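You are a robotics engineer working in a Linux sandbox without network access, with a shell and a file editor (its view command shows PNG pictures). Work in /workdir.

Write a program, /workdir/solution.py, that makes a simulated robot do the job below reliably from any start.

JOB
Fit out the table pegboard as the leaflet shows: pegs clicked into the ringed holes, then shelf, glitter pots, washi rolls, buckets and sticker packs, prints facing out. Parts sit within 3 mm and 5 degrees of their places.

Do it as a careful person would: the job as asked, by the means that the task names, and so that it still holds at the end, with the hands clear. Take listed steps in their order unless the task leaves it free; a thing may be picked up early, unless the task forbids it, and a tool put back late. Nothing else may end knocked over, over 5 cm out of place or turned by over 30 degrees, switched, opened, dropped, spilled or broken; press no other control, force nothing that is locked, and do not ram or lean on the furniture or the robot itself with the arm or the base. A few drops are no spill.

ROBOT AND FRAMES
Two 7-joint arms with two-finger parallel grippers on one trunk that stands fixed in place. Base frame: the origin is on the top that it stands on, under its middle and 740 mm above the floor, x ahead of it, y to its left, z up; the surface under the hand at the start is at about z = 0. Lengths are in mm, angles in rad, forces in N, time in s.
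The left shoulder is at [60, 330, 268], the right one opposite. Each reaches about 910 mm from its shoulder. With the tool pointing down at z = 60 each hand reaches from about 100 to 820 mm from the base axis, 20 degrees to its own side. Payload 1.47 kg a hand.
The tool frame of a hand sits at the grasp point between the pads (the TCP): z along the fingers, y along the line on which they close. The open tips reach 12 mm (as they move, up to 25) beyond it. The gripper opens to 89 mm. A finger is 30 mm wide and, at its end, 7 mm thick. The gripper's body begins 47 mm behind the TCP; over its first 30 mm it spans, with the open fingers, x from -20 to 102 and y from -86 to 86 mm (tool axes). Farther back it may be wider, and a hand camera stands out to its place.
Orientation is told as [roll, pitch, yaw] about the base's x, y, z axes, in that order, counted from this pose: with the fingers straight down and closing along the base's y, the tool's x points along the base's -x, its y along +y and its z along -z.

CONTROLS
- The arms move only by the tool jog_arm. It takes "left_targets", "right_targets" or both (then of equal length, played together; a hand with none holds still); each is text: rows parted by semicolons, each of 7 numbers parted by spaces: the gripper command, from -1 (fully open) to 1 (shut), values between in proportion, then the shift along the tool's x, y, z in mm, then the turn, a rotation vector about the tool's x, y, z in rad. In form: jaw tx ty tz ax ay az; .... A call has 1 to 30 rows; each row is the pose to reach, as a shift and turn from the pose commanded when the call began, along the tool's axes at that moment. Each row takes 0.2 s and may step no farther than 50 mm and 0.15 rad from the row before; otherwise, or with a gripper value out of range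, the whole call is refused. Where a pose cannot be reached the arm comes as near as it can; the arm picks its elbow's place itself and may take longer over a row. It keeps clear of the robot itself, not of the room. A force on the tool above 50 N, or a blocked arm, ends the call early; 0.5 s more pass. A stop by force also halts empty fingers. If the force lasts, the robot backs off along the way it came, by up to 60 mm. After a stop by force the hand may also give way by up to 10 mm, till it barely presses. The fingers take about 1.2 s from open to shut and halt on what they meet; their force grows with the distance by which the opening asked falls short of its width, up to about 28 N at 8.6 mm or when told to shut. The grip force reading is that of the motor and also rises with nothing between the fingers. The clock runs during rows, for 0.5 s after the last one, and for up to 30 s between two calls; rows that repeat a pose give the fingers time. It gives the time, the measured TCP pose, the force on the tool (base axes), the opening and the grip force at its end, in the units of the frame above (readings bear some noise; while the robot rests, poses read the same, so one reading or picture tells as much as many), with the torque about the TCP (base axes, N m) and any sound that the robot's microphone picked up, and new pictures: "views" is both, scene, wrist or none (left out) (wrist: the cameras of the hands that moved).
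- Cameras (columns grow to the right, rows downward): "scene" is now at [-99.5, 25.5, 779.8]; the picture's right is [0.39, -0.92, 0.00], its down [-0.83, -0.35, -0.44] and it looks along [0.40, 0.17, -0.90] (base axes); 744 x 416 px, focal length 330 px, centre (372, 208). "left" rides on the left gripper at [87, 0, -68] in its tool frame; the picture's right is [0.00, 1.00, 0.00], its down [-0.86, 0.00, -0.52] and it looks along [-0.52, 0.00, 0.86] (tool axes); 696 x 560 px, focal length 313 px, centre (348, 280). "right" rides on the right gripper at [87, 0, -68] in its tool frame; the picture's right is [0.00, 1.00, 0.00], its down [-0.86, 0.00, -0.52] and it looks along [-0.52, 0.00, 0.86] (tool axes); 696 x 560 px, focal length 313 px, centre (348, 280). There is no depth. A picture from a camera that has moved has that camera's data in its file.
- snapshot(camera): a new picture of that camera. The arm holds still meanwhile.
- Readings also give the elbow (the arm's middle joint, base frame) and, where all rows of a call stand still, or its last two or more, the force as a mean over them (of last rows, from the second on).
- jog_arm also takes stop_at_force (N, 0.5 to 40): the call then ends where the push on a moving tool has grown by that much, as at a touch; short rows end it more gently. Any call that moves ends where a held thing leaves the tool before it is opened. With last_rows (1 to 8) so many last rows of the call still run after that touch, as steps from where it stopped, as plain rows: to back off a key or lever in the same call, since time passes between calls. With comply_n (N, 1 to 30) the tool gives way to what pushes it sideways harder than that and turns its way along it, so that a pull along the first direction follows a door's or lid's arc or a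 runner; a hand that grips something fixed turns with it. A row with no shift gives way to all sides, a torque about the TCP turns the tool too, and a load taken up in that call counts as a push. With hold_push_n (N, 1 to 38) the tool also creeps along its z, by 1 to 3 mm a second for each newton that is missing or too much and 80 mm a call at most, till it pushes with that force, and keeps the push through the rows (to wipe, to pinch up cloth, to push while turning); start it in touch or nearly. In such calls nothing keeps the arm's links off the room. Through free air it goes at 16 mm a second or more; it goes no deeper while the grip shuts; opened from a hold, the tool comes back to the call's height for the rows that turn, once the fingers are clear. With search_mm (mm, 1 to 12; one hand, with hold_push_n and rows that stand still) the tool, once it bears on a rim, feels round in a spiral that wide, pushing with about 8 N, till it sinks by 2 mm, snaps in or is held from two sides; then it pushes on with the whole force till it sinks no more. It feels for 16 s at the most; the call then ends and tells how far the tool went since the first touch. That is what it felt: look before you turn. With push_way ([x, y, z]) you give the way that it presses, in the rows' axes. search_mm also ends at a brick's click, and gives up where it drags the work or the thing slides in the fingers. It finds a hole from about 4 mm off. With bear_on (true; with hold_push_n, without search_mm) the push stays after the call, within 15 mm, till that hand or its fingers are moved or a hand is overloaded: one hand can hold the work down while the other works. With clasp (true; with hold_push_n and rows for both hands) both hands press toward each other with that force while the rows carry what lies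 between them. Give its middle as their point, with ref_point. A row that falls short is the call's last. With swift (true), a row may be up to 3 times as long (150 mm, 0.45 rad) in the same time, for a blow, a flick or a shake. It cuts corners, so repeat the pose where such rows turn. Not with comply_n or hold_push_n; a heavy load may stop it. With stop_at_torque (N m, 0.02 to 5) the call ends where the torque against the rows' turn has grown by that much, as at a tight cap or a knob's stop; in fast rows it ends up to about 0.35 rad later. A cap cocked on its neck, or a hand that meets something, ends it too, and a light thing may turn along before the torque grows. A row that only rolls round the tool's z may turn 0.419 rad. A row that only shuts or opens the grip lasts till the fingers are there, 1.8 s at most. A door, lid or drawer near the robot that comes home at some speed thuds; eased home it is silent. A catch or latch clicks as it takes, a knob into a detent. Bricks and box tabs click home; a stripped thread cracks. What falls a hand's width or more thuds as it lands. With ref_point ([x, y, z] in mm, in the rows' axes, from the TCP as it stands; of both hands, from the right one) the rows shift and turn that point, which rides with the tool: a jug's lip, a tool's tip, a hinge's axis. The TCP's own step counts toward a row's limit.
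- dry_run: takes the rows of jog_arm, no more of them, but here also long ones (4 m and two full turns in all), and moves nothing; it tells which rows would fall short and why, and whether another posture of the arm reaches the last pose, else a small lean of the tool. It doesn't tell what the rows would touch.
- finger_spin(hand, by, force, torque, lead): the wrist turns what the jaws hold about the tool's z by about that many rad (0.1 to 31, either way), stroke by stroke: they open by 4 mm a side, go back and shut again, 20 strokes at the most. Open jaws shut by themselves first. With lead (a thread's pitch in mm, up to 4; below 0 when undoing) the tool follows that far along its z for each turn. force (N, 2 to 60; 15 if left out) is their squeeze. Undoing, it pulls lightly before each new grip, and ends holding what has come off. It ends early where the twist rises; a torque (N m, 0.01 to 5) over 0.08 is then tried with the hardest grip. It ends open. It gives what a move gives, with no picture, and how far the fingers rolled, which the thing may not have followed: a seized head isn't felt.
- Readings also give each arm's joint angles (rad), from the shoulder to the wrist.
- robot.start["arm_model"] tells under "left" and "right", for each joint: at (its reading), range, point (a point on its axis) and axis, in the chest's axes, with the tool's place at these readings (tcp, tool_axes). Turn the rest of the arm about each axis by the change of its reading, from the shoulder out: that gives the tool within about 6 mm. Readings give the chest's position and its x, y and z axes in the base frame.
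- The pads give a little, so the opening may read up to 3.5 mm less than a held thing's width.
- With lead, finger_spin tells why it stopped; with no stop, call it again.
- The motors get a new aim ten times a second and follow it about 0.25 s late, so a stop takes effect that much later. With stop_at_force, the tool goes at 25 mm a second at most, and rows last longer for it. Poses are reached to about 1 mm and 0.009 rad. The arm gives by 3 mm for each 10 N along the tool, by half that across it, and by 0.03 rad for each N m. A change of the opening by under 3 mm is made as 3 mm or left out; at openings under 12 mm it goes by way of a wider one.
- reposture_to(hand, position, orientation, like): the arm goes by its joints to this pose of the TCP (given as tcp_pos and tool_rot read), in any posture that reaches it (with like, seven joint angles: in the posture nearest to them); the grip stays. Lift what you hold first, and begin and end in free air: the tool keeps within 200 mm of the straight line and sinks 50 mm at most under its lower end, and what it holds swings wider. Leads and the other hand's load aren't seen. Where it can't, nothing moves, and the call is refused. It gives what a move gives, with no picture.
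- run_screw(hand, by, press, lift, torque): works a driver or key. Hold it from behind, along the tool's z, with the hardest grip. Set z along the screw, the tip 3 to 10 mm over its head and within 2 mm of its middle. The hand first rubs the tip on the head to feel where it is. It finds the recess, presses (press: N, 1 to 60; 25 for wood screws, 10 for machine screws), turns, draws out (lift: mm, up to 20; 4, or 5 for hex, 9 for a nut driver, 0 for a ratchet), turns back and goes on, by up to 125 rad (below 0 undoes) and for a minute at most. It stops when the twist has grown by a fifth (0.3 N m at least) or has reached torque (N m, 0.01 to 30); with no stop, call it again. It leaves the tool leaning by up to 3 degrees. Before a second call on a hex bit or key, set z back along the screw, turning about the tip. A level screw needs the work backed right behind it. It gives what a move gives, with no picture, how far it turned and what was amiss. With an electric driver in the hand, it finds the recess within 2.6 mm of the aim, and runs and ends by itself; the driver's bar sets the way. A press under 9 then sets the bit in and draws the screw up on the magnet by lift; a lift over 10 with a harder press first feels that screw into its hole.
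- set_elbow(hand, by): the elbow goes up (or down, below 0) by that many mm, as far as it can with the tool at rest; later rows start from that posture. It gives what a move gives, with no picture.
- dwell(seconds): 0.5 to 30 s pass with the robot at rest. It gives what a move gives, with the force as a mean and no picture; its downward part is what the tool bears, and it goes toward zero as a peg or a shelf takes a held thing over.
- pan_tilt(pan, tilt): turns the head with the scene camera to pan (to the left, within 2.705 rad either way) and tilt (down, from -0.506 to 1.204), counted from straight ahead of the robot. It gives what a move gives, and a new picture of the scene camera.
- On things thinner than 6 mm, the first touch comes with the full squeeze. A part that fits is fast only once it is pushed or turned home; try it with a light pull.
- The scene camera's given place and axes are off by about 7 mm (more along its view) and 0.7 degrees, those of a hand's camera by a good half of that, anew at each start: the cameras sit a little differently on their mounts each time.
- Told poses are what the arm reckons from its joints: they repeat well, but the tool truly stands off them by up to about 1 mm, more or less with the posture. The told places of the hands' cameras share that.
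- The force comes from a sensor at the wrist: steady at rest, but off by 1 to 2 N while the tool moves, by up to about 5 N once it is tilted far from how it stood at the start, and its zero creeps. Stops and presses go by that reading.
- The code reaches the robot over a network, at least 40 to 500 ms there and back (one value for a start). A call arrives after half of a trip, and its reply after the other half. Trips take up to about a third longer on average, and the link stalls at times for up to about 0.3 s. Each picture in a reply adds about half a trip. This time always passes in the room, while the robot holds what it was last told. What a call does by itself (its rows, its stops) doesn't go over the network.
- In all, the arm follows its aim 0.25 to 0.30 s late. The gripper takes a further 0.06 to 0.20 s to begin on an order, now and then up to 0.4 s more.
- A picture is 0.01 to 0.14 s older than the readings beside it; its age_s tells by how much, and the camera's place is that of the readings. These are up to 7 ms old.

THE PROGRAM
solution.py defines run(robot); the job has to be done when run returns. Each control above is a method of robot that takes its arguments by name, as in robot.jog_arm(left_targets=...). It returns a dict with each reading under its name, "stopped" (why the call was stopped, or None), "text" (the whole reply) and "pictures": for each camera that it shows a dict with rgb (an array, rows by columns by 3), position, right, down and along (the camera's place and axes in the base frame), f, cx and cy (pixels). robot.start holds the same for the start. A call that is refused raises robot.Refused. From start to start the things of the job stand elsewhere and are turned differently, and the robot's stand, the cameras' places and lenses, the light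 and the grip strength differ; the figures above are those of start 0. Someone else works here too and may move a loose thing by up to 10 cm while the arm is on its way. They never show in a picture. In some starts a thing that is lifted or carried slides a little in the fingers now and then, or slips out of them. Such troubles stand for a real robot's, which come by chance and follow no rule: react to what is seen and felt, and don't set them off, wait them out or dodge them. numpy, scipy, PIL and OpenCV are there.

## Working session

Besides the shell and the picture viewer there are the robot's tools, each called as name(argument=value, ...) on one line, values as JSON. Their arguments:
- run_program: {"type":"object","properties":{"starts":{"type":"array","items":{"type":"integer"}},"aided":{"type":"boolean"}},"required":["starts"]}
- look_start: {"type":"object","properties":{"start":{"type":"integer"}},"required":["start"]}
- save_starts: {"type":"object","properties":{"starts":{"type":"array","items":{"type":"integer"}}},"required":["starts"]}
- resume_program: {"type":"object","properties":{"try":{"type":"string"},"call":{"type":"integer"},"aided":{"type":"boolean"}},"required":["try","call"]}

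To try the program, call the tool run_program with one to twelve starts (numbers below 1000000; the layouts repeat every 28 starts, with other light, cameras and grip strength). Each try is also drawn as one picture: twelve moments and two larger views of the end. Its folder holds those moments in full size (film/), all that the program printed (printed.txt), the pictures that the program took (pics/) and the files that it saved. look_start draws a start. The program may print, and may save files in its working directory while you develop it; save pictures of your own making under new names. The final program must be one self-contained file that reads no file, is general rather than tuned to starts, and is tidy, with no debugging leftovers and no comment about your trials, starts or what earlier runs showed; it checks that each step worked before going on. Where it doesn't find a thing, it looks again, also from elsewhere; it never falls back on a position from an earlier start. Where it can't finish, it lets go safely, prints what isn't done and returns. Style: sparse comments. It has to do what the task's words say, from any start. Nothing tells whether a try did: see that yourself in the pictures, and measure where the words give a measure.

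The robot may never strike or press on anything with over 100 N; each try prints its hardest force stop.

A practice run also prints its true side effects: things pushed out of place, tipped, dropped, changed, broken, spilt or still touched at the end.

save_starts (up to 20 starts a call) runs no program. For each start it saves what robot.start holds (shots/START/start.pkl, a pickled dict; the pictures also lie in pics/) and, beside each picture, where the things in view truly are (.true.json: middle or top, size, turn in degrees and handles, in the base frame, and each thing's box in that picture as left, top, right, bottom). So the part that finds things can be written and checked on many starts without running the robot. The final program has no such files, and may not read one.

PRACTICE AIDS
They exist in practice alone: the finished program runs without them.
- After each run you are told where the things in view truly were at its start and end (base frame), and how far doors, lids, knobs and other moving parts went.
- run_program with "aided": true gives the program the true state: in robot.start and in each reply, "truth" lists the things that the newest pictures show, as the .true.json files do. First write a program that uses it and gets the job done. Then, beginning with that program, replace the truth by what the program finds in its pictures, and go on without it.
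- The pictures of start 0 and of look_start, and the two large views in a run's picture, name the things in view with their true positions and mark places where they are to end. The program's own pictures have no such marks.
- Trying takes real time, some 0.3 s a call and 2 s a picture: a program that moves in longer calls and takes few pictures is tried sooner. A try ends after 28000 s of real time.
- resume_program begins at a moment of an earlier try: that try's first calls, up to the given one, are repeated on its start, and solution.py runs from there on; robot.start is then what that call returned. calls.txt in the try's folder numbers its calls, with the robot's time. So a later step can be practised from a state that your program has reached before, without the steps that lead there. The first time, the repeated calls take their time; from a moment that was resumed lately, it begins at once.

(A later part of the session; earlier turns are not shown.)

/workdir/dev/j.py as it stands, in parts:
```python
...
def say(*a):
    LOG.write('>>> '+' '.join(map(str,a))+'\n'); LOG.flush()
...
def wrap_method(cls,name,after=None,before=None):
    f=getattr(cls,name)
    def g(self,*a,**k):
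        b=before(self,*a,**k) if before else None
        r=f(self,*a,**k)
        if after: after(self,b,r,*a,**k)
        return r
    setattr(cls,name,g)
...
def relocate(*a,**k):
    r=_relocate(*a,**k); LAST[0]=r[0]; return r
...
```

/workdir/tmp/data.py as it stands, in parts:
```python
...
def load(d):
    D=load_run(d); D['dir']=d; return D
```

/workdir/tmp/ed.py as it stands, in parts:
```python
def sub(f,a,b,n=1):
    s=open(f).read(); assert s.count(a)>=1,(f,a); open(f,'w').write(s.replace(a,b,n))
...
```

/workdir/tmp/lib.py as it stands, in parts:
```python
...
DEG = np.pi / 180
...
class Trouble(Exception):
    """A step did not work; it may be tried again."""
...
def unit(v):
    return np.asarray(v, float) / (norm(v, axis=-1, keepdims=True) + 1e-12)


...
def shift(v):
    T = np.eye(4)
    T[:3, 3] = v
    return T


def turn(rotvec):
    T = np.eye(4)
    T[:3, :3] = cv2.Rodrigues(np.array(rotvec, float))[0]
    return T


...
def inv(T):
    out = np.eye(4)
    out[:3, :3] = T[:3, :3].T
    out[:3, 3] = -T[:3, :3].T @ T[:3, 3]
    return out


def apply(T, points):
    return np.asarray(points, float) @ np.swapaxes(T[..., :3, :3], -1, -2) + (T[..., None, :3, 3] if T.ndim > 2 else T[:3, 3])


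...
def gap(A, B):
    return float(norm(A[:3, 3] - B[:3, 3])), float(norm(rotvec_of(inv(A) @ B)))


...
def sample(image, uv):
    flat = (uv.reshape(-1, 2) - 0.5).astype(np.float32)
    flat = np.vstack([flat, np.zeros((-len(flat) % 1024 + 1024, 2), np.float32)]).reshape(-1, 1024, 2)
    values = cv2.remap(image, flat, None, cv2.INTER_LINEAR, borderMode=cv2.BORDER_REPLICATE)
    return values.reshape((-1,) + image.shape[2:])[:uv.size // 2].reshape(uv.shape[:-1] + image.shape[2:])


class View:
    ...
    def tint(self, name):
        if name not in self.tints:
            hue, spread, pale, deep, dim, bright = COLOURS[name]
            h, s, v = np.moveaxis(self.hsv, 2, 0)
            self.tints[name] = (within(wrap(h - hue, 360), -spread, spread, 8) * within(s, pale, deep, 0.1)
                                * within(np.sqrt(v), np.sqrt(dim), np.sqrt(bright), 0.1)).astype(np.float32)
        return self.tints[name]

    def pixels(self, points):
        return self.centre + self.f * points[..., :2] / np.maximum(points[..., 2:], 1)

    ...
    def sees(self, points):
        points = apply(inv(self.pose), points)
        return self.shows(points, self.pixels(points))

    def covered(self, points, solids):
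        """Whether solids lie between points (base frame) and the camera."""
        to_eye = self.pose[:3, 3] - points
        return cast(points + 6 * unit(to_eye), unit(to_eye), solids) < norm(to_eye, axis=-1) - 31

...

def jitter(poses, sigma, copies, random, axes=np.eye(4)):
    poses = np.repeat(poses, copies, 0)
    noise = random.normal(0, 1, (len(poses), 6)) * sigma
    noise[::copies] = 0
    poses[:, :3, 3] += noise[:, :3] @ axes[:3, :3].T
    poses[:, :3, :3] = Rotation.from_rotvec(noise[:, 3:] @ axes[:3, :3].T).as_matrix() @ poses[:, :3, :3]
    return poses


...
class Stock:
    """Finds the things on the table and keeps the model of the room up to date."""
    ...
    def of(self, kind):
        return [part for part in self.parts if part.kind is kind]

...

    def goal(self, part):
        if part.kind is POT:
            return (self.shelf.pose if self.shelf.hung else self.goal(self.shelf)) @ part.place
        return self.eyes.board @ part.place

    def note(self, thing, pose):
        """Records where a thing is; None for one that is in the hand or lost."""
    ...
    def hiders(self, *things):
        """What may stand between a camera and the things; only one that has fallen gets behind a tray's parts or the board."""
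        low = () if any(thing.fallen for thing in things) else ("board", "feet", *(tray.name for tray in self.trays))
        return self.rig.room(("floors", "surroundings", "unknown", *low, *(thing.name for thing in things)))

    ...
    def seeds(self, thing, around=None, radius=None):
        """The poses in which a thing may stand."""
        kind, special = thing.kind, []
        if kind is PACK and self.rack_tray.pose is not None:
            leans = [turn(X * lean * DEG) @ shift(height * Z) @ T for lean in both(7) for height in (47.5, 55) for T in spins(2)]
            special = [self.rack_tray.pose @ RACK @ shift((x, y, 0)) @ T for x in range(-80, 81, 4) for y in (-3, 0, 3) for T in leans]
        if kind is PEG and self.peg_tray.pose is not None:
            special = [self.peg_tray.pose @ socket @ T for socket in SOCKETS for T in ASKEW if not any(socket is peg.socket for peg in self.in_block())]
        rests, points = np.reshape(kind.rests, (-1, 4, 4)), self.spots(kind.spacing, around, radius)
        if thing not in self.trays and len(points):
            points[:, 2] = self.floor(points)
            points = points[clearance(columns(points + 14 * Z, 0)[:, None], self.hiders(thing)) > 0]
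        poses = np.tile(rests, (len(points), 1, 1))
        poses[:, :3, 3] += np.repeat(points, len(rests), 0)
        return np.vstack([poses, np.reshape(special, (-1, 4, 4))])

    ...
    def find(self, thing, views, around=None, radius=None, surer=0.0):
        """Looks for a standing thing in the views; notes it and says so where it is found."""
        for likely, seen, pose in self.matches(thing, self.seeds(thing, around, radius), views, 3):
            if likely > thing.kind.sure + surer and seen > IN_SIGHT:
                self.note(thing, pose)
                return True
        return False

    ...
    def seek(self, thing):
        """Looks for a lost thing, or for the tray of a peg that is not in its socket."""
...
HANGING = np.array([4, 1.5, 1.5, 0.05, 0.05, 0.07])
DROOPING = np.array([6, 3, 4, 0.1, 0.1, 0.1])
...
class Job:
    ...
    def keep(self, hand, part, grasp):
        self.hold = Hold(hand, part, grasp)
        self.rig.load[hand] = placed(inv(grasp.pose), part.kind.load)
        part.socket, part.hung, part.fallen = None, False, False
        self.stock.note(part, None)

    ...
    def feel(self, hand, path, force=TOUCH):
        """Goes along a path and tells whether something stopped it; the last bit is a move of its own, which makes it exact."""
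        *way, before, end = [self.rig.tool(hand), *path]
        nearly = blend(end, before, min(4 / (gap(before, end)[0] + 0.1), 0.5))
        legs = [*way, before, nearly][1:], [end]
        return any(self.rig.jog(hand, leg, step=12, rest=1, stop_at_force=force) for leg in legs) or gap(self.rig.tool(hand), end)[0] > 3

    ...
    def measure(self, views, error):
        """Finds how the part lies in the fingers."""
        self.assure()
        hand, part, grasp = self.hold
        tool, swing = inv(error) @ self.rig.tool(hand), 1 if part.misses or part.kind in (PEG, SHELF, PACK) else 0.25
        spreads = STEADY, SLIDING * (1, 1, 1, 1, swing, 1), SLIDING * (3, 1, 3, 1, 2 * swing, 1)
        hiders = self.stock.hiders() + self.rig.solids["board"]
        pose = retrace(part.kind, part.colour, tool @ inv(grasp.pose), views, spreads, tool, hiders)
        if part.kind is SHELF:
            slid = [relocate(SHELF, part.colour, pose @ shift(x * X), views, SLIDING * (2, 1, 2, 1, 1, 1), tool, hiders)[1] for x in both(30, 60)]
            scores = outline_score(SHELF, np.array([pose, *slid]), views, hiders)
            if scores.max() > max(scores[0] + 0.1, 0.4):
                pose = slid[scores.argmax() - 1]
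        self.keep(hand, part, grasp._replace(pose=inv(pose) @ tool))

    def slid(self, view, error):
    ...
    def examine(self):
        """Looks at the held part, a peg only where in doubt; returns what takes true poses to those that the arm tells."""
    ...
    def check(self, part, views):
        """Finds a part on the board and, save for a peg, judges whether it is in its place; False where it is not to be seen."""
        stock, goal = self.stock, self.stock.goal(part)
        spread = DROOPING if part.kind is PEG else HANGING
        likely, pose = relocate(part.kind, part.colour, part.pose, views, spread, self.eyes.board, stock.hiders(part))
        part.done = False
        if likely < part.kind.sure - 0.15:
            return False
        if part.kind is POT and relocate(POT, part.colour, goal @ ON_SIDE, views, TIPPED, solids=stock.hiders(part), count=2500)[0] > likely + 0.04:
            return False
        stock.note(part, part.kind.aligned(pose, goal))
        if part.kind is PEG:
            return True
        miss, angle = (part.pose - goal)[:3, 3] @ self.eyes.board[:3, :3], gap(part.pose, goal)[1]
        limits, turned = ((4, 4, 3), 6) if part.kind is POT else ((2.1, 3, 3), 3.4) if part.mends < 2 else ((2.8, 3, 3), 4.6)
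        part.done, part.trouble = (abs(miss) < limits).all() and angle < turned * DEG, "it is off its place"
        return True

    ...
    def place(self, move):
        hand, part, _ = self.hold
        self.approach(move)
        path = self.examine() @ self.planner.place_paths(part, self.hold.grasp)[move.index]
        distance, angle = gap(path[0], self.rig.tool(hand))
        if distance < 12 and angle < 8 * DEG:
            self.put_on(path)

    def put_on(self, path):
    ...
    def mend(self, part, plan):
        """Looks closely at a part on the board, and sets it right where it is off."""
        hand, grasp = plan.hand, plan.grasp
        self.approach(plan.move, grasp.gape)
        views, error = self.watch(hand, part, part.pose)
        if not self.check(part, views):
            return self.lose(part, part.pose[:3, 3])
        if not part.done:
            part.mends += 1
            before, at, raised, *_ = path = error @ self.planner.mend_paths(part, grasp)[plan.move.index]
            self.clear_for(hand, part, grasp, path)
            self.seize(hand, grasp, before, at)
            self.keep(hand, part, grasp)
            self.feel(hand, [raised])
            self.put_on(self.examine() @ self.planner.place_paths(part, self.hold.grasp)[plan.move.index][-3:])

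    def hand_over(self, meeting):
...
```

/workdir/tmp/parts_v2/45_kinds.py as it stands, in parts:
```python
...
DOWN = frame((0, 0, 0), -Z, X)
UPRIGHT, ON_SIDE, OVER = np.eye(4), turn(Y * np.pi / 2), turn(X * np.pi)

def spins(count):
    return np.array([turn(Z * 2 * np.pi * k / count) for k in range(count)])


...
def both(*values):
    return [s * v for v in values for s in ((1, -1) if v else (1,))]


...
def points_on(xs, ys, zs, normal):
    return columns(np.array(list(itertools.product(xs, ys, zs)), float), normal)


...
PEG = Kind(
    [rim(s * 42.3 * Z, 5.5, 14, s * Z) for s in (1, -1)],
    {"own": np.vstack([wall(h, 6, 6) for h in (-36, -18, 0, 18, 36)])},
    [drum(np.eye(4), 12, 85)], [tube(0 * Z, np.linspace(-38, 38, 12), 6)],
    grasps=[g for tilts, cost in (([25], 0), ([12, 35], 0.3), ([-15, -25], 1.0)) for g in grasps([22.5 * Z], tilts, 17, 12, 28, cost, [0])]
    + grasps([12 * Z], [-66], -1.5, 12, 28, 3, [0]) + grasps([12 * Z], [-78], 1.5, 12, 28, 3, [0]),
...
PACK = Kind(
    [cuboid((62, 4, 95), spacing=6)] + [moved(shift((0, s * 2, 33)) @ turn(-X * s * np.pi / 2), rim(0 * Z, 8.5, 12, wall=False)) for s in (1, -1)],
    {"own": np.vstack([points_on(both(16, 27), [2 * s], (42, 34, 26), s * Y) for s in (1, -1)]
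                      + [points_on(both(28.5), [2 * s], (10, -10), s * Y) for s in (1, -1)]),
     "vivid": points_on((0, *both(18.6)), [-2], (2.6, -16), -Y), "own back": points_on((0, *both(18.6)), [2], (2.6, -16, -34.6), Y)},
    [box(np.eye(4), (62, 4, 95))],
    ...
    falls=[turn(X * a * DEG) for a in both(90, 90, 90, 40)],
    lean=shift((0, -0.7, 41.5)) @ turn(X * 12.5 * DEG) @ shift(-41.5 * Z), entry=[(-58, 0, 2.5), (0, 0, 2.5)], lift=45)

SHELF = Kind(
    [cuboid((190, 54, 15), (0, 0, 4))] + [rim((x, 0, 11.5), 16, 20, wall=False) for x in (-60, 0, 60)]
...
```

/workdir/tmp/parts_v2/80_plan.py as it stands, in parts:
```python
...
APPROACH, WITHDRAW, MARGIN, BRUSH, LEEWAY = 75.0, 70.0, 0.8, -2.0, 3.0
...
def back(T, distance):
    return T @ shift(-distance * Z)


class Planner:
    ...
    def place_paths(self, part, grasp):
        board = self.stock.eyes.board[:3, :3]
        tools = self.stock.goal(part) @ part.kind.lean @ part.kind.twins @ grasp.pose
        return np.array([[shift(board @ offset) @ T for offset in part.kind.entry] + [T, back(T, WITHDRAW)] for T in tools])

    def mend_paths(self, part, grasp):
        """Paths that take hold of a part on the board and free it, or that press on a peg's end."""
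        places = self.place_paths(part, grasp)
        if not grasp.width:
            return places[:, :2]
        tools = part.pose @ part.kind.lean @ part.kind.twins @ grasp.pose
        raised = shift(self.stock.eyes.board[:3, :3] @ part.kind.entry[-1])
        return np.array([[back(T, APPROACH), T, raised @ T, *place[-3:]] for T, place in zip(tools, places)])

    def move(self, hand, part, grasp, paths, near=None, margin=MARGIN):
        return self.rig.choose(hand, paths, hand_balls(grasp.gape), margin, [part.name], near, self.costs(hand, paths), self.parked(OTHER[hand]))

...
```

```bash
cd /workdir && grep -n "POT_SEAM\|POT_END" parts/45_kinds.py | cut -c1-200; cat > tmp/e.py <<'E'
from ed import *
sub(K,'''UPRIGHT, ON_SIDE, OVER = np.eye(4), turn(Y * np.pi / 2), turn(X * np.pi)''','''UPRIGHT, ON_SIDE, OVER, ABOUT = np.eye(4), turn(Y * np.pi / 2), turn(X * np.pi), turn(Z * np.pi)''')
sub(K,'''entry=[(-58, 0, 2.5), (0, 0, 2.5)], lift=45)
''','''entry=[(-58, 0, 2.5), (0, 0, 2.5)], lift=45)
PACK_PRINT = points_on(range(-22, 23, 4), [0], range(-36, 9, 4), Y)[:, :3]
''')
sub(V,'''def jitter(poses''','''def is_reversed(kind, pose, views, solids):
    """Whether the views show a pack's print on the side taken for its back: the print is gaudy, the back plain."""
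    points, evidence = apply(pose, PACK_PRINT), 0.0
    for view in views if kind is PACK else ():
        slant, seen = unit(points.mean(0) - view.pose[:3, 3]) @ pose[:3, 1], view.sees(points) & ~view.covered(points, solids)
        if abs(slant) > 0.3 and seen.mean() > 0.6:
            gaudy = sample(view.tint("vivid"), view.pixels(apply(inv(view.pose), points[seen]))).mean()
            evidence += slant * min(10 * gaudy - 1, 1)
    return evidence < -0.2


def jitter(poses''')
sub(S,'''            leans = [turn(X * lean * DEG) @ shift(height * Z) @ T for lean in both(7) for height in (47.5, 55) for T in spins(2)]
''','''            leans = spins(2) @ turn(-X * 7 * DEG) @ shift(47.5 * Z)
            if thing.pose is None and thing.last_seen is not None:
                leans = [turn(X * lean * DEG) @ shift(height * Z) @ T for lean in both(7) for height in (47.5, 55) for T in spins(2)]
''')
sub(S,'''                self.note(thing, pose)
                return True
''','''                self.note(thing, pose @ ABOUT if is_reversed(thing.kind, pose, views, self.hiders(thing)) else pose)
                return True
''')
sub(S,'''    def goal(self, part):''','''    def hangs_reversed(self, part):
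        return part.kind is PACK and gap(part.pose, self.goal(part))[1] > np.pi / 2

    def goal(self, part):''')
sub(J,'''        self.keep(hand, part, grasp._replace(pose=inv(pose) @ tool))
''','''        if is_reversed(part.kind, pose, views, hiders):
            self.keep(hand, part, grasp._replace(pose=inv(pose @ ABOUT) @ tool))
            raise Trouble("its print is on the other side")
        self.keep(hand, part, grasp._replace(pose=inv(pose) @ tool))
''')
sub(J,'''        stock, goal = self.stock, self.stock.goal(part)
        spread = DROOPING if part.kind is PEG else HANGING
        likely, pose = relocate(part.kind, part.colour, part.pose, views, spread, self.eyes.board, stock.hiders(part))
''','''        stock, goal, hiders = self.stock, self.stock.goal(part), self.stock.hiders(part)
        spread = DROOPING if part.kind is PEG else HANGING
        likely, pose = relocate(part.kind, part.colour, part.pose, views, spread, self.eyes.board, hiders)
        if is_reversed(part.kind, pose, views, hiders):
            likely, pose = relocate(part.kind, part.colour, pose @ ABOUT, views, spread, self.eyes.board, hiders)
''')
sub(J,'''TIPPED, solids=stock.hiders(part), count=2500)''','''TIPPED, solids=hiders, count=2500)''')
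sub(J,'''        """Looks closely at a part on the board, and sets it right where it is off."""
        hand, grasp = plan.hand, plan.grasp
''','''        """Looks closely at a part on the board, and sets it right where it is off; a pack that shows its back is taken off."""
        hand, grasp, take_off = plan.hand, plan.grasp, self.stock.hangs_reversed(part)
''')
sub(J,'''        if not part.done:
            part.mends += 1
''','''        if not part.done and take_off == self.stock.hangs_reversed(part):
            part.mends += 1
''')
sub(J,'''            self.feel(hand, [raised])
            self.put_on(self.examine() @ self.planner.place_paths(part, self.hold.grasp)[plan.move.index][-3:])
''','''            self.feel(hand, path[2:] if take_off else [raised])
            if not take_off:
                self.put_on(self.examine() @ self.planner.place_paths(part, self.hold.grasp)[plan.move.index][-3:])
''')
sub(P,'''        raised = shift(self.stock.eyes.board[:3, :3] @ part.kind.entry[-1])
        return np.array([[back(T, APPROACH), T, raised @ T, *place[-3:]] for T, place in zip(tools, places)])
''','''        off, raised = (shift(self.stock.eyes.board[:3, :3] @ part.kind.entry[n]) for n in (0, -1))
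        ends = (off @ tools)[:, None] if self.stock.hangs_reversed(part) else places[:, -3:]
        return np.array([[back(T, APPROACH), T, raised @ T, *end] for T, end in zip(tools, ends)])
''')
E
cd tmp && python e.py && cd .. && grep -n "ABOUT" parts/*.py | cut -c1-120; sed -n 20,45p parts/80_plan.py; cat > dev/rev.py <<'E'

# star pack is given the wrong facing after the survey; mode 0: measure must mend it, mode 1: only check may, mode 2: untouched + forced seek
MODE=[0]
def _mode(j): return {131:0,115:1}.get(int(round(j.eyes.board[1,3])),None)
_work=Job.work_on
_isrev=is_reversed
BLIND=[False]
def is_reversed(*a):
    r=_isrev(*a)
    if r: say('  is_reversed',_tb.extract_stack()[-2].name)
    if BLIND[0] and _tb.extract_stack()[-2].name=='measure': return False
    if r: BLIND[0]=False
    return r
def _w(j,p,a):
    packs=j.stock.of(PACK); y=j.eyes.board[1,3]
    if p in packs and not getattr(p,'asked',0):
        p.asked=1
        if p is packs[0]:
            j.stock.note(p,p.pose@ABOUT); BLIND[0]=y<50; say('FLIPPED blind',BLIND[0],y)
        else:
            try: j.stock.seek(p)
            except Trouble: pass
    if p in packs or p in [k.needs[0] for k in packs]: _work(j,p,a)
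Job.work_on=_w
_conf=Stock.confirm
Stock.confirm=lambda s,p,v:True if p.kind is PACK and p.colour=='black' and not p.fallen and not p.troubles else _conf(s,p,v)
Job.inspect=lambda j:[setattr(p,'done',True) for p in j.stock.parts if p.kind is not PACK]
wrap_method(Stock,'in_rack',after=lambda s,b,r,p:say('  in_rack',p.name,r))
CAP=900
E
./build.sh dev/j.py dev/rev.py; python - <<'E'
import json,glob
for n in (3,13,16,2,4,21):
    for f in glob.glob(f'/workdir/shots/{n}/pics/*scene.true.json'):
        j=json.load(open(f)); j=j if isinstance(j,list) else j.get('things',j)
        print(n,[(t['name'],t['centre']) for t in j if 'board' in t['name']])
E
grep -h "^>>> survey" runs/03[157]*/log.txt | head -30
```

```text
119:POT_SEAM = np.array([[15 * heading(a * DEG) + z * Z for a in range(-50, 51, 2)] for z in np.arange(8.5, 14.1, 0.5)])
120:POT_END = np.array([[(x / 2, y / 2, 22) for x in range(-18, 19)] for y in range(-18, 19)])
parts/45_kinds.py:4:UPRIGHT, ON_SIDE, OVER, ABOUT = np.eye(4), turn(Y * np.pi / 2), turn(X * np.pi), turn(Z * np.pi)
parts/70_stock.py:150:                self.note(thing, pose @ ABOUT if is_reversed(thing.kind, pose, views, self.hiders(
parts/90_job.py:153:            self.keep(hand, part, grasp._replace(pose=inv(pose @ ABOUT) @ tool))
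parts/90_job.py:186:            likely, pose = relocate(part.kind, part.colour, pose @ ABOUT, views, spread, self.eyes.b
    """Finds how a part gets from where it is to its place: in one hand, by passing it on, or by setting it down."""

    def __init__(self, rig, stock):
        self.rig, self.stock = rig, stock
        self.failed = []

    def parked(self, hand):
        return self.rig.barred(hand, self.rig.joints(hand) if self.rig.parked(hand) else PARK[hand], hand_balls(FULL_OPEN))

    def costs(self, hand, paths):
        """Paths like those that failed come last, and are given up in the end."""
        failures = np.zeros(len(paths))
        for failed_hand, T in self.failed:
            alike = (norm(paths[:, :, :3, 3] - T[:3, 3], axis=2) < 15) & ((paths[:, :, :3, :3] * T[:3, :3]).sum((2, 3)) > 2.85)
            failures += alike.any(1) * (1 if failed_hand == hand else 0.5)
        return np.where(failures < 4, 2.0 * failures, np.inf)

    def pick_paths(self, part, grasp, pose=None):
        """Paths that go to a part and lift it, or draw it out from under the board and what hangs on it."""
        kind, pose = part.kind, part.kind.squared(part.pose if pose is None else pose)
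        away = kind.lift * (pose[:3, 2] * np.sign(pose[2, 2]) if abs(pose[2, 2]) > (0.85 if kind is PEG else 0.95) else Z)
        overhead = self.rig.solids["board"] + [solid for other in self.stock.parts if other.hung for solid in self.rig.solids[other.name]]
        roofed = cast(apply(pose, kind.edges[:, :3]), Z, overhead, 4).min() < kind.lift
        return np.array([[back(T, APPROACH), T, back(T, APPROACH) if roofed else shift(away) @ T] for T in pose @ kind.twins @ grasp.pose])

    def place_paths(self, part, grasp):
3 []
13 []
16 []
2 []
4 []
21 []
>>> survey 114.0 [575.97 229.09  99.83] []
>>> survey 138.1 [574.86 230.27 100.16] []
>>> survey 118.3 [575.98 130.09 100.03] []
>>> survey 97.8 [ 525.05 -120.62  100.01] []
>>> survey 101.7 [526.09 379.16 100.01] []
>>> survey 85.5 [575.1   28.7  100.03] []
>>> survey 103.4 [574.59 331.02 100.16] []
>>> survey 98.0 [524.16 381.36 100.11] []
>>> survey 83.8 [576.2   28.86 100.  ] []
>>> survey 117.5 [575.19 130.42  99.88] []
>>> survey 103.0 [575.4  330.64  99.96] []
>>> survey 104.3 [526.53 131.06 100.1 ] []
>>> survey 152.6 [574.94 -69.32  99.62] []
>>> survey 101.9 [574.46 130.86 100.24] []
>>> survey 111.3 [ 575.51 -171.04   99.97] []
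>>> survey 103.6 [574.85 129.29  99.97] []
>>> survey 111.2 [574.07 -69.68 100.02] []
>>> survey 95.1 [ 524.42 -118.71   99.93] []
>>> survey 121.2 [574.53 230.44 100.09] []
>>> survey 104.1 [574.18 330.17 100.1 ] []
>>> survey 105.1 [575.18 330.57  99.97] []
>>> survey 114.5 [575.44 128.91  99.89] []
>>> survey 99.1 [574.58 130.81 100.21] []
>>> survey 111.1 [573.59 230.14 100.09] []
>>> survey 111.7 [576.28 129.67  99.94] []
>>> survey 80.3 [ 525.15 -119.79   99.95] []
>>> survey 94.4 [523.87 381.7  100.13] []
```

run_program(starts=[283,296,282,273], aided=true)

```text
start 283: the program ran to its end; ended at 677 s after 272 calls; force stops 0; side effects: none; picture: runs/038_start283/film.png
truly, at the start (base frame, mm): pot shelf middle [235.0, 444.0, 16.0], turned 102.0 degrees; gold glitter pot middle [461.0, 315.0, 28.0], turned 95.0 degrees; pink glitter pot middle [336.0, 272.0, 28.0], turned 78.0 degrees; blue glitter pot middle [388.0, 281.0, 28.0], turned 9.0 degrees; black dotted washi roll middle [146.0, -213.0, 8.0], turned -37.0 degrees; pink dotted washi roll middle [184.0, -54.0, 8.0], turned -22.0 degrees; teal dotted washi roll middle [255.0, -206.0, 14.0], turned -34.0 degrees; teal mini bucket middle [370.0, -221.0, 54.0], turned 32.0 degrees; red mini bucket middle [387.0, -23.0, 54.0], turned 41.0 degrees; star sticker pack middle [446.0, -178.0, 54.0], turned -89.0 degrees; dot sticker pack middle [450.0, -68.0, 53.0], turned -89.0 degrees; beech peg middle [353.0, 472.0, 49.0], turned 95.0 degrees; beech peg middle [356.0, 427.0, 49.0], turned 95.0 degrees; beech peg middle [360.0, 382.0, 49.0], turned 95.0 degrees; beech peg middle [397.0, 475.0, 49.0], turned 95.0 degrees; beech peg middle [401.0, 431.0, 49.0], turned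 95.0 degrees
truly, at the end (base frame, mm): pot shelf middle [235.0, 444.0, 16.0], turned 102.0 degrees; gold glitter pot middle [461.0, 315.0, 28.0], turned 95.0 degrees; pink glitter pot middle [336.0, 272.0, 28.0], turned 78.0 degrees; blue glitter pot middle [388.0, 281.0, 28.0], turned 9.0 degrees; black dotted washi roll middle [146.0, -213.0, 8.0], turned -37.0 degrees; pink dotted washi roll middle [173.0, -58.0, 8.0], turned -39.0 degrees; teal dotted washi roll middle [255.0, -223.0, 14.0], turned -28.0 degrees; teal mini bucket middle [371.0, -227.0, 54.0], turned 37.0 degrees; red mini bucket middle [370.0, -29.0, 54.0], turned 46.0 degrees; star sticker pack middle [545.0, 60.0, 274.0], turned -90.0 degrees; dot sticker pack middle [431.0, -69.0, 54.0], turned -84.0 degrees; beech peg middle [356.0, 427.0, 49.0], turned 95.0 degrees; beech peg middle [360.0, 382.0, 49.0], turned 95.0 degrees; beech peg middle [398.0, 475.0, 49.0], turned 95.0 degrees; beech peg middle [401.0, 431.0, 49.0], turned 95.0 degrees; beech peg middle [405.0, 386.0, 49.0], turned 95.0 degrees
   !! the right arm did not get through (stopped in row 4 (right hand): the held thing left the tool; the commanded pose is now the measured one) [9.71 0.55] call 133
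Not done: dot pack (the hands can't get at it).

start 296: the program ran to its end; ended at 290 s after 112 calls; force stops 0; side effects: none; picture: runs/038_start296/film.png
truly, at the start (base frame, mm): pot shelf middle [229.0, 492.0, 15.0], turned -151.0 degrees; gold glitter pot middle [436.0, 321.0, 28.0], turned -74.0 degrees; pink glitter pot middle [309.0, 349.0, 28.0], turned 47.0 degrees; blue glitter pot middle [383.0, 351.0, 28.0], turned 84.0 degrees; black dotted washi roll middle [86.0, -198.0, 8.0], turned 141.0 degrees; pink dotted washi roll middle [156.0, -79.0, 8.0], turned 5.0 degrees; teal dotted washi roll middle [252.0, -221.0, 14.0], turned 154.0 degrees; teal mini bucket middle [399.0, -113.0, 54.0], turned 90.0 degrees; red mini bucket middle [360.0, -31.0, 54.0], turned -62.0 degrees; star sticker pack middle [452.0, -183.0, 53.0], turned -89.0 degrees; dot sticker pack middle [450.0, -73.0, 53.0], turned -89.0 degrees; beech peg middle [366.0, 519.0, 49.0], turned 84.0 degrees; beech peg middle [361.0, 474.0, 49.0], turned 84.0 degrees; beech peg middle [356.0, 429.0, 49.0], turned 84.0 degrees; beech peg middle [410.0, 514.0, 49.0], turned 84.0 degrees; beech peg middle [405.0, 469.0, 49.0], turned 84.0 degrees
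truly, at the end (base frame, mm): gold glitter pot middle [436.0, 321.0, 28.0], turned -74.0 degrees; blue glitter pot middle [383.0, 351.0, 28.0], turned 84.0 degrees; black dotted washi roll middle [86.0, -198.0, 8.0], turned 141.0 degrees; pink dotted washi roll middle [156.0, -79.0, 8.0], turned 5.0 degrees; teal dotted washi roll middle [252.0, -221.0, 14.0], turned 154.0 degrees; teal mini bucket middle [399.0, -113.0, 54.0], turned 90.0 degrees; red mini bucket middle [360.0, -31.0, 54.0], turned -62.0 degrees; star sticker pack middle [452.0, -183.0, 53.0], turned -89.0 degrees; dot sticker pack middle [450.0, -73.0, 53.0], turned -89.0 degrees; beech peg middle [366.0, 519.0, 49.0], turned 84.0 degrees; beech peg middle [361.0, 474.0, 49.0], turned 84.0 degrees; beech peg middle [410.0, 514.0, 49.0], turned 84.0 degrees; beech peg middle [401.0, 425.0, 49.0], turned 84.0 degrees; beech peg middle [551.0, -80.0, 310.0], turned 90.0 degrees; beech peg middle [551.0, 60.0, 310.0], turned -89.0 degrees; beech peg middle [445.0, 420.0, 49.0], turned 84.0 degrees
Traceback (most recent call last):
  File "solution.py", line 2811, in run
    try: _run(robot)
         ~~~~^^^^^^^
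  File "solution.py", line 2666, in run
    job.fit_out()
    ~~~~~~~~~~~^^
  File "solution.py", line 2645, in fit_out
    self.work_on(part, patient)
    ~~~~~~~~~~~~^^^^^^^^^^^^^^^
  File "solution.py", line 2846, in _w
    j.stock.note(p,p.pose@ABOUT); BLIND[0]=y<50; say('FLIPPED blind',BLIND[0],y)
                   ~~~~~~^~~~~~
ValueError: matmul: Input operand 0 does not have enough dimensions (has 0, gufunc core with signature (n?,k),(k,m?)->(n?,m?) requires 1)

start 282: the program ran to its end; ended at 526 s after 190 calls; force stops 0; side effects: none; picture: runs/038_start282/film.png
truly, at the start (base frame, mm): pot shelf middle [202.0, 104.0, 15.0], turned 20.0 degrees; gold glitter pot middle [450.0, 115.0, 28.0], turned 90.0 degrees; pink glitter pot middle [310.0, 237.0, 28.0], turned 2.0 degrees; blue glitter pot middle [390.0, 115.0, 28.0], turned 90.0 degrees; black dotted washi roll middle [280.0, -360.0, 14.0], turned -146.0 degrees; pink dotted washi roll middle [153.0, -228.0, 8.0], turned -68.0 degrees; teal mini bucket middle [366.0, -443.0, 54.0], turned 167.0 degrees; red mini bucket middle [345.0, -242.0, 54.0], turned 26.0 degrees; star sticker pack middle [445.0, -395.0, 53.0], turned -90.0 degrees; dot sticker pack middle [445.0, -285.0, 53.0], turned -90.0 degrees; beech peg middle [354.0, 279.0, 49.0], turned 90.0 degrees; beech peg middle [355.0, 234.0, 49.0], turned 90.0 degrees; beech peg middle [355.0, 189.0, 49.0], turned 90.0 degrees; beech peg middle [399.0, 280.0, 49.0], turned 90.0 degrees; beech peg middle [400.0, 235.0, 49.0], turned 90.0 degrees; beech peg middle [400.0, 190.0, 49.0], turned 90.0 degrees
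truly, at the end (base frame, mm): pot shelf middle [202.0, 104.0, 15.0], turned 20.0 degrees; gold glitter pot middle [450.0, 115.0, 28.0], turned 90.0 degrees; pink glitter pot middle [310.0, 237.0, 28.0], turned 2.0 degrees; blue glitter pot middle [390.0, 115.0, 28.0], turned 90.0 degrees; black dotted washi roll middle [282.0, -360.0, 14.0], turned -146.0 degrees; pink dotted washi roll middle [153.0, -228.0, 8.0], turned -68.0 degrees; teal dotted washi roll middle [143.0, -441.0, 8.0], turned 96.0 degrees; teal mini bucket middle [367.0, -443.0, 54.0], turned 167.0 degrees; red mini bucket middle [346.0, -242.0, 54.0], turned 26.0 degrees; star sticker pack middle [544.0, -139.0, 274.0], turned 90.0 degrees; dot sticker pack middle [545.0, -281.0, 274.0], turned -90.0 degrees; beech peg middle [354.0, 279.0, 49.0], turned 90.0 degrees; beech peg middle [355.0, 234.0, 49.0], turned 90.0 degrees; beech peg middle [355.0, 189.0, 49.0], turned 90.0 degrees; beech peg middle [399.0, 280.0, 49.0], turned 90.0 degrees; beech peg middle [400.0, 235.0, 49.0], turned 90.0 degrees
Not done: star pack (the hands can't get at it).

start 273: the program ran to its end; ended at 440 s after 195 calls; force stops 0; side effects: none; picture: runs/038_start273/film.png
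truly, at the start (base frame, mm): pot shelf middle [237.0, 340.0, 18.0], turned 69.0 degrees; gold glitter pot middle [406.0, 163.0, 28.0], turned 123.0 degrees; pink glitter pot middle [330.0, 376.0, 28.0], turned 170.0 degrees; blue glitter pot middle [308.0, 327.0, 28.0], turned -68.0 degrees; black dotted washi roll middle [278.0, -145.0, 14.0], turned 9.0 degrees; pink dotted washi roll middle [66.0, -133.0, 8.0], turned 81.0 degrees; teal dotted washi roll middle [248.0, -221.0, 14.0], turned 24.0 degrees; teal mini bucket middle [362.0, -324.0, 54.0], turned 45.0 degrees; red mini bucket middle [357.0, -192.0, 54.0], turned 141.0 degrees; star sticker pack middle [445.0, -295.0, 53.0], turned -90.0 degrees; dot sticker pack middle [445.0, -185.0, 53.0], turned -90.0 degrees; beech peg middle [366.0, 368.0, 49.0], turned 72.0 degrees; beech peg middle [353.0, 325.0, 49.0], turned 72.0 degrees; beech peg middle [339.0, 282.0, 49.0], turned 72.0 degrees; beech peg middle [409.0, 354.0, 49.0], turned 72.0 degrees; beech peg middle [395.0, 311.0, 49.0], turned 72.0 degrees
truly, at the end (base frame, mm): pot shelf middle [237.0, 340.0, 18.0], turned 69.0 degrees; gold glitter pot middle [407.0, 163.0, 28.0], turned 123.0 degrees; pink glitter pot middle [330.0, 376.0, 28.0], turned 170.0 degrees; blue glitter pot middle [308.0, 327.0, 28.0], turned -68.0 degrees; black dotted washi roll middle [280.0, -145.0, 14.0], turned 9.0 degrees; pink dotted washi roll middle [66.0, -133.0, 8.0], turned 81.0 degrees; teal dotted washi roll middle [251.0, -221.0, 14.0], turned 24.0 degrees; teal mini bucket middle [365.0, -324.0, 54.0], turned 45.0 degrees; red mini bucket middle [360.0, -192.0, 54.0], turned 141.0 degrees; star sticker pack middle [546.0, -40.0, 274.0], turned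 90.0 degrees; dot sticker pack middle [546.0, -179.0, 274.0], turned -90.0 degrees; beech peg middle [367.0, 368.0, 49.0], turned 72.0 degrees; beech peg middle [353.0, 325.0, 49.0], turned 72.0 degrees; beech peg middle [339.0, 282.0, 49.0], turned 72.0 degrees; beech peg middle [409.0, 354.0, 49.0], turned 72.0 degrees; beech peg middle [396.0, 311.0, 49.0], turned 72.0 degrees
Not done: star pack (the hands can't get at it).
```

```bash
cd /workdir; for s in 283 296 282 273; do echo == $s; grep '^>>>' runs/038_start$s/log.txt | grep -v "peg \|seat\|slid v\|find .* \(roll\|pot\|bucket\|shelf\)" | cut -c5-190 | head -75; done
```

```text
== 283
  find rack tray v4r,5r,9l,10l True L0.71 [ 349.3 -123.4   -0.2    0.2   -0.3    0.9] was None no truth
  find shelf v4r,5r,9l,10l True L0.88 [234.7 444.4  15.5  -1.5   0.9 101.7] was None est-true [-0.3  0.4 -0.5] yaw 102 tilt 1
  find star pack v4r,5r,9l,10l True L0.60 [ 445.8 -178.    57.3   -6.7    8.2  -88.8] was None est-true [-0.2 -0.   3.3] yaw -89 tilt 0
  find dot pack v4r,5r,9l,10l True L0.73 [449.3 -67.4  53.8  -3.9   4.8 -87.7] was None est-true [-0.7  0.6  0.8] yaw -89 tilt 7
survey 101.1 [574.49 130.84 100.21] []
  confirm v11l True L0.67 moved [0.5 3.9 0.2] -
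 place t149 #55 cost 1.3
  confirm v13l True L0.65 moved [-0.4  0.2  0.3] -
 place t189 #73 cost 1.3
FLIPPED blind False 130.71638456750304
pick star pack t208 #82 right cost 3.3 g1
  feel stopped #96 stopped in row 8 (right hand): the force on the tool changed by as muc [ 1.8 -0.3  7.9] [ 0.1 -0.2 -0.2]
  !trouble the fingers missed it fail
pick star pack t246 #99 right cost 2.9 g0
  confirm v17r,18r True L0.58 moved [ 3.3 -1.8 -0.4] est-true [-2.  -1.8  3.8] yaw -89 tilt 7
 place t271 #115 cost 2.4
  is_reversed measure
  !trouble its print is on the other side measure
 place t299 #127 cost 4.4
  !trouble the right arm did not get through (stopped in row 4 (right hand): the held thing left the tool; the commanded pose is now the measured one) expect
  !trouble the right arm did not get through (stopped in row 4 (right hand): the held thing left the tool; the commanded pose is now the measured one) fail
  DROP star pack #134 at [473.  69. 271.] hung False
  SEEK star pack #134 fallen True near [473.36  68.75 270.64]
  in_rack star pack False
   search [472.  71.] v21r,22r 0.76 [489. 171.  -2.] est-true [-0.8  1.6 -3.5] yaw 158 tilt 90
   search [500. 203.] v21r,22r 0.86 [489. 170.   1.] est-true [-0.7  1.4 -1. ] yaw 158 tilt 90
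   search [472. -41.] v21r,22r 0.59 [374. -27.  32.] est-true [-116.  -196.2   30.1] yaw 158 tilt 90
   search [496. 127.] v21r,22r 0.86 [489. 170.   1.] est-true [-0.7  1.4 -1. ] yaw 158 tilt 90
   search [368. -33.] v23l,24l 0.63 [369. -31.  55.] est-true [-0.7 -1.6  0.9] yaw 46 tilt 0
   search [ 372. -137.] v23l,24l 0.55 [366. -50.  22.] est-true [ -3.7 -20.7 -32. ] yaw 46 tilt 0
   search [348. -85.] v23l,24l 0.63 [371. -20.  58.] est-true [0.6 9.3 3.7] yaw 46 tilt 0
   search [489. 170.] v23l,24l 0.85 [490. 170.   2.] est-true [0.2 0.9 0.1] yaw 158 tilt 90
   verify 0.85 [490.3 169.9   2.   22.2 115.4 115.4]
   hunt cpu 26 t 55 found True
pick star pack t375 #151 left cost 6.9 p118
  confirm v25l,26l True L0.86 moved [ 0.4 -0.1  0. ] est-true [0.6 0.8 0. ] yaw 158 tilt 90
 hand_over t408 #165 cost 5.3
  measure v27l,28r L0.77 slide [-0.3 -0.5  1.9  0.3  0.  -0.2] arm [0. 0. 0.] w 62.1 est-true [-0.3  0.7  0.3] yaw 31 tilt 90
 place t439 #180 cost 2.3
  measure v29r,30l L0.84 slide [ 2.3 -0.5 -2.6  0.   0.3 -0.1] arm [-0.1  1.   0.1] w 4.1 est-true [-1.2  0.3  1.1] yaw -90 tilt 12
  check star pack v31r,32l True L0.80 done True off [ 0.1 -0.1 -0.5 -2.6 -1.5 -0.1] est-true [-0.3  0.7  0.6] yaw -90 tilt 3
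  SEEK dot pack #205 fallen False near [449.33 -67.4   53.78]
  review rack tray v33r,34r moved [-6. -5. -0.] no truth
  review teal bucket v33r,34r moved [ 2. -6.  0.] est-true [-1.1  0.8  0.2] yaw 37 tilt 0
  find dot pack v33r,34r False L0.59 None was None nopose
  in_rack dot pack False
   search [448. -69.] v35r,36r 0.65 [425. -61.  57.] est-true [-5.6  7.6  3.2] yaw -84 tilt 0
   search [232. -29.] v35r,36r 0.48 [257.  11.  29.] est-true [-174.4   79.7  -25.4] yaw -84 tilt 0
   search [ 72. -25.] v35r,36r 0.54 [48. 84. 33.] est-true [-382.9  152.7  -21.4] yaw -84 tilt 0
   search [344. -33.] v35r,36r 0.62 [421. -52.  53.] est-true [-9.8 17.3 -0.5] yaw -84 tilt 0
  review rack tray v37r,38r moved [-1. -3. -0.] no truth
  review red bucket v37r,38r moved [-16.  -5.   0.] est-true [-0.6  2.1  0.4] yaw 46 tilt 0
   search [425. -61.] v37r,38r 0.62 [ 489. -167.   94.] est-true [ 58.2 -97.6  40.4] yaw -84 tilt 0
   verify 0.62 [ 489.2 -166.6   94.4  115.6 -127.7   -3.8]
   search [ 528. -273.] v36r,37r,38r,39r 0.59 [ 558. -215.    3.] est-true [ 127.4 -146.2  -51. ] yaw -84 tilt 0
   search [ 528. -329.] v36r,37r,38r,39r 0.63 [ 520. -382.   40.] est-true [  89.1 -313.4  -13.7] yaw -84 tilt 0
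   search [ 528. -173.] v36r,37r,38r,39r 0.57 [ 521. -185.   14.] est-true [  89.8 -116.5  -40.2] yaw -84 tilt 0
   search [ 520. -382.] v40r,41r 0.54 [ 528. -408.   32.] est-true [  97.3 -339.2  -21.7] yaw -84 tilt 0
   verify 0.54 [ 528.3 -408.2   32.3   64.1  -70.1   73.3]
   search [ 558. -215.] v42r,43r 0.65 [ 563. -212.    9.] est-true [ 131.7 -143.5  -45. ] yaw -84 tilt 0
   verify 0.65 [ 562.7 -212.5    9.    88.9  -15.5   13.5]
   search [ 520. -173.] v41r,42r,43r,44r 0.59 [ 550. -221.   26.] est-true [ 118.6 -151.6  -27.6] yaw -84 tilt 0
   search [ 528. -261.] v41r,42r,43r,44r 0.58 [ 556. -214.   18.] est-true [ 125.2 -145.1  -35.8] yaw -84 tilt 0
   search [ 524. -337.] v41r,42r,43r,44r 0.59 [ 527. -410.   40.] est-true [  96.4 -341.4  -14. ] yaw -84 tilt 0
   hunt cpu 54 t 114 found True
  !trouble the hands can't get at it uncover
  !trouble the hands can't get at it uncover
  !trouble the hands can't get at it uncover
  !trouble the hands can't get at it uncover
  !trouble the hands can't get at it uncover
  !trouble the hands can't get at it uncover
END 676.5 cpu 158 rss 439 board [574.3 130.8 100.6] ['dot pack']
== 296
  find rack tray v4r,5r,9l,10l True L0.61 [342.  431.4  -0.3   0.1  -0.3  -6.2] was None no truth
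  find shelf v4r,5r,9l,10l True L0.82 [229.6 491.6  14.7  -1.6  -2.4  28.6] was None est-true [ 0.6 -0.4 -0.3] yaw -151 tilt 2
  find star pack v4r,5r,9l,10l False L0.56 None was None nopose
  find dot pack v4r,5r,9l,10l False L0.38 None was None nopose
  find star pack v4r,5r,9l,10l,11l False L0.56 None was None nopose
  find dot pack v4r,5r,9l,10l,11l False L0.38 None was None nopose
  find star pack v4r,5r,9l,10l,11l,12l False L0.54 None was None nopose
  find dot pack v4r,5r,9l,10l,11l,12l False L0.40 None was None nopose
  find star pack v4r,5r,9l,10l,11l,12l,13l False L0.54 None was None nopose
  find dot pack v4r,5r,9l,10l,11l,12l,13l False L0.40 None was None nopose
  find star pack v4r,5r,9l,10l,11l,12l,13l,14l False L0.40 None was None nopose
  find dot pack v4r,5r,9l,10l,11l,12l,13l,14l False L0.37 None was None nopose
  find star pack v4r,5r,9l,10l,11l,12l,13l,14l,15r False L0.40 None was None nopose
  find dot pack v4r,5r,9l,10l,11l,12l,13l,14l,15r False L0.37 None was None nopose
survey 186.1 [576.23 129.61  99.96] ['star pack', 'dot pack']
  confirm v16l True L0.71 moved [-0.2 -0.8 -0.1] -
 place t214 #75 cost 1.3
  confirm v18l True L0.68 moved [0.4 1.  0.1] -
 place t260 #96 cost 1.2
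Traceback (most recent call last):
== 282
  find rack tray v4r,5r,9l,10l True L0.72 [ 344.1 -341.2    0.1   -0.3   -0.2   -0.2] was None no truth
  find shelf v4r,5r,9l,10l True L0.82 [201.3 104.3  14.7  -0.3  -1.8  20.1] was None est-true [-0.7  0.3 -0.3] yaw 20 tilt 2
  find star pack v4r,5r,9l,10l True L0.71 [ 446.3 -396.1   54.1   -6.5    5.5  -90.5] was None est-true [ 1.3 -1.1  1.1] yaw -90 tilt 7
  find dot pack v4r,5r,9l,10l True L0.68 [ 444.5 -285.4   54.6   -4.3    4.8  -89.6] was None est-true [-0.5 -0.4  1.6] yaw -90 tilt 7
survey 156.9 [574.14 -70.04  99.96] []
  confirm v12l True L0.67 moved [-4.4  0.9  0.2] -
 place t193 #59 cost 1.4
  confirm v14l True L0.69 moved [ 0.7 -0.7 -0.1] -
 place t254 #77 cost 1.4
FLIPPED blind True -69.96768411453014
pick star pack t287 #93 right cost 3.1 g0
 place t327 #109 cost 2.0
  is_reversed measure
  measure v18r,19l L0.44 slide [ 0.2  1.   0.3 -0.2  0.1  0.4] arm [-0.3  0.3 -0.3] w 4.1 est-true [-0.2 -0.4  0.3] yaw 90 tilt 12
  is_reversed check
  check star pack v20r,21l True L0.82 done False off [  -1.5    0.8   -0.2    1.4    3.  -179.9] est-true [-1.  -0.1  0.3] yaw 90 tilt 2
  !trouble the hands can't get at it advance
  SEEK dot pack #132 fallen False near [ 444.5  -285.38   54.56]
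  find dot pack v22r,23r True L0.72 [ 446.4 -285.4   53.7   -3.6    3.4  -90.7] was None est-true [ 0.4 -0.4  0.7] yaw -90 tilt 7
  in_rack dot pack True
pick dot pack t421 #144 right cost 3.2 g10
  confirm v24r,25r True L0.75 moved [-0.3  0.5 -0.8] est-true [ 0.1  0.2 -0.1] yaw -90 tilt 7
 place t455 #161 cost 1.4
  measure v26r,27l L0.67 slide [ 0.4  0.8 -0.7  0.3  0.4  0.3] arm [-0.1  0.1 -0.1] w 4.1 est-true [-0.9 -0.2  0.4] yaw -90 tilt 13
  check dot pack v28r,29l True L0.77 done True off [-1.  -0.9  0.1 -0.8 -0.4 -0. ] est-true [-1.6  0.3  0.5] yaw -90 tilt 1
  !trouble the hands can't get at it advance
  !trouble the hands can't get at it advance
  !trouble the hands can't get at it advance
  !trouble the hands can't get at it advance
  !trouble the hands can't get at it advance
END 526.1 cpu 61 rss 370 board [574.4 -69.9  99.9] ['star pack']
== 273
  find rack tray v4r,5r,9l,10l True L0.75 [ 345.7 -242.5    0.2   -0.2    0.2    0. ] was None no truth
  find shelf v4r,5r,9l,10l True L0.90 [237.4 339.5  18.   -0.6  -0.2  68.4] was None est-true [ 0.4 -0.5  0. ] yaw 69 tilt 0
  find star pack v4r,5r,9l,10l True L0.74 [ 447.6 -297.7   52.2   -4.7    3.4  -91. ] was None est-true [ 2.6 -2.7 -0.8] yaw -90 tilt 7
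  find dot pack v4r,5r,9l,10l True L0.75 [ 446.3 -187.    53.5   -4.9    5.3  -89.4] was None est-true [ 1.3 -2.   0.5] yaw -90 tilt 7
survey 104.3 [575.75  28.68 100.02] []
  confirm v11l True L0.70 moved [0.4 0.6 0.1] -
 place t152 #53 cost 1.6
  measure v13l,14r L0.68 slide [ 2.2 -0.6  0.   0.1  1.  -0.1] arm [-0.   0.2  0.2] w 11.8 -
  confirm v15l True L0.74 moved [ 0.3 -1.   0.2] -
 place t207 #77 cost 1.2
FLIPPED blind True 28.82902435934506
pick star pack t225 #85 right cost 3.4 g3
 place t261 #102 cost 2.3
  is_reversed measure
  measure v19r,20l L0.41 slide [-4.1  0.5 -1.4 -0.1 -1.1  0.2] arm [ 0.6 -0.   0.2] w 4.2 est-true [ 0.2 -1.4  0.1] yaw 90 tilt 13
  is_reversed check
  check star pack v21r,22l True L0.78 done False off [   1.5    0.3   -0.5    1.4    1.3 -179.8] est-true [ 0.7 -0.6  0.4] yaw 90 tilt 1
  !trouble the hands can't get at it advance
  SEEK dot pack #130 fallen False near [ 446.34 -186.97   53.52]
  find dot pack v23r,24r True L0.71 [ 446.5 -186.4   53.2   -6.2    6.3  -89.5] was None est-true [-0.5 -1.4  0.2] yaw -90 tilt 7
  in_rack dot pack True
pick dot pack t350 #142 right cost 2.9 g4
  confirm v25r,26r True L0.78 moved [ 1.1 -0.7 -0.7] est-true [ 0.7 -2.1 -0.6] yaw -90 tilt 7
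 place t379 #162 cost 1.5
  measure v27r,28l L0.72 slide [ 0.1 -0.3 -1.2 -0.2  0.2 -0.2] arm [ 0.7 -1.4 -0.4] w 4.2 est-true [ 0.2 -1.3  0.1] yaw -90 tilt 12
  check dot pack v29r,30l True L0.79 done True off [ 0.8  0.6 -0.5  1.4 -0.5 -0.3] est-true [ 0.2 -1.5  0.4] yaw -90 tilt 2
  !trouble the hands can't get at it advance
  !trouble the hands can't get at it advance
  !trouble the hands can't get at it advance
  !trouble the hands can't get at it advance
  !trouble the hands can't get at it advance
END 439.9 cpu 60 rss 331 board [575.2  28.9 100.3] ['star pack']
```

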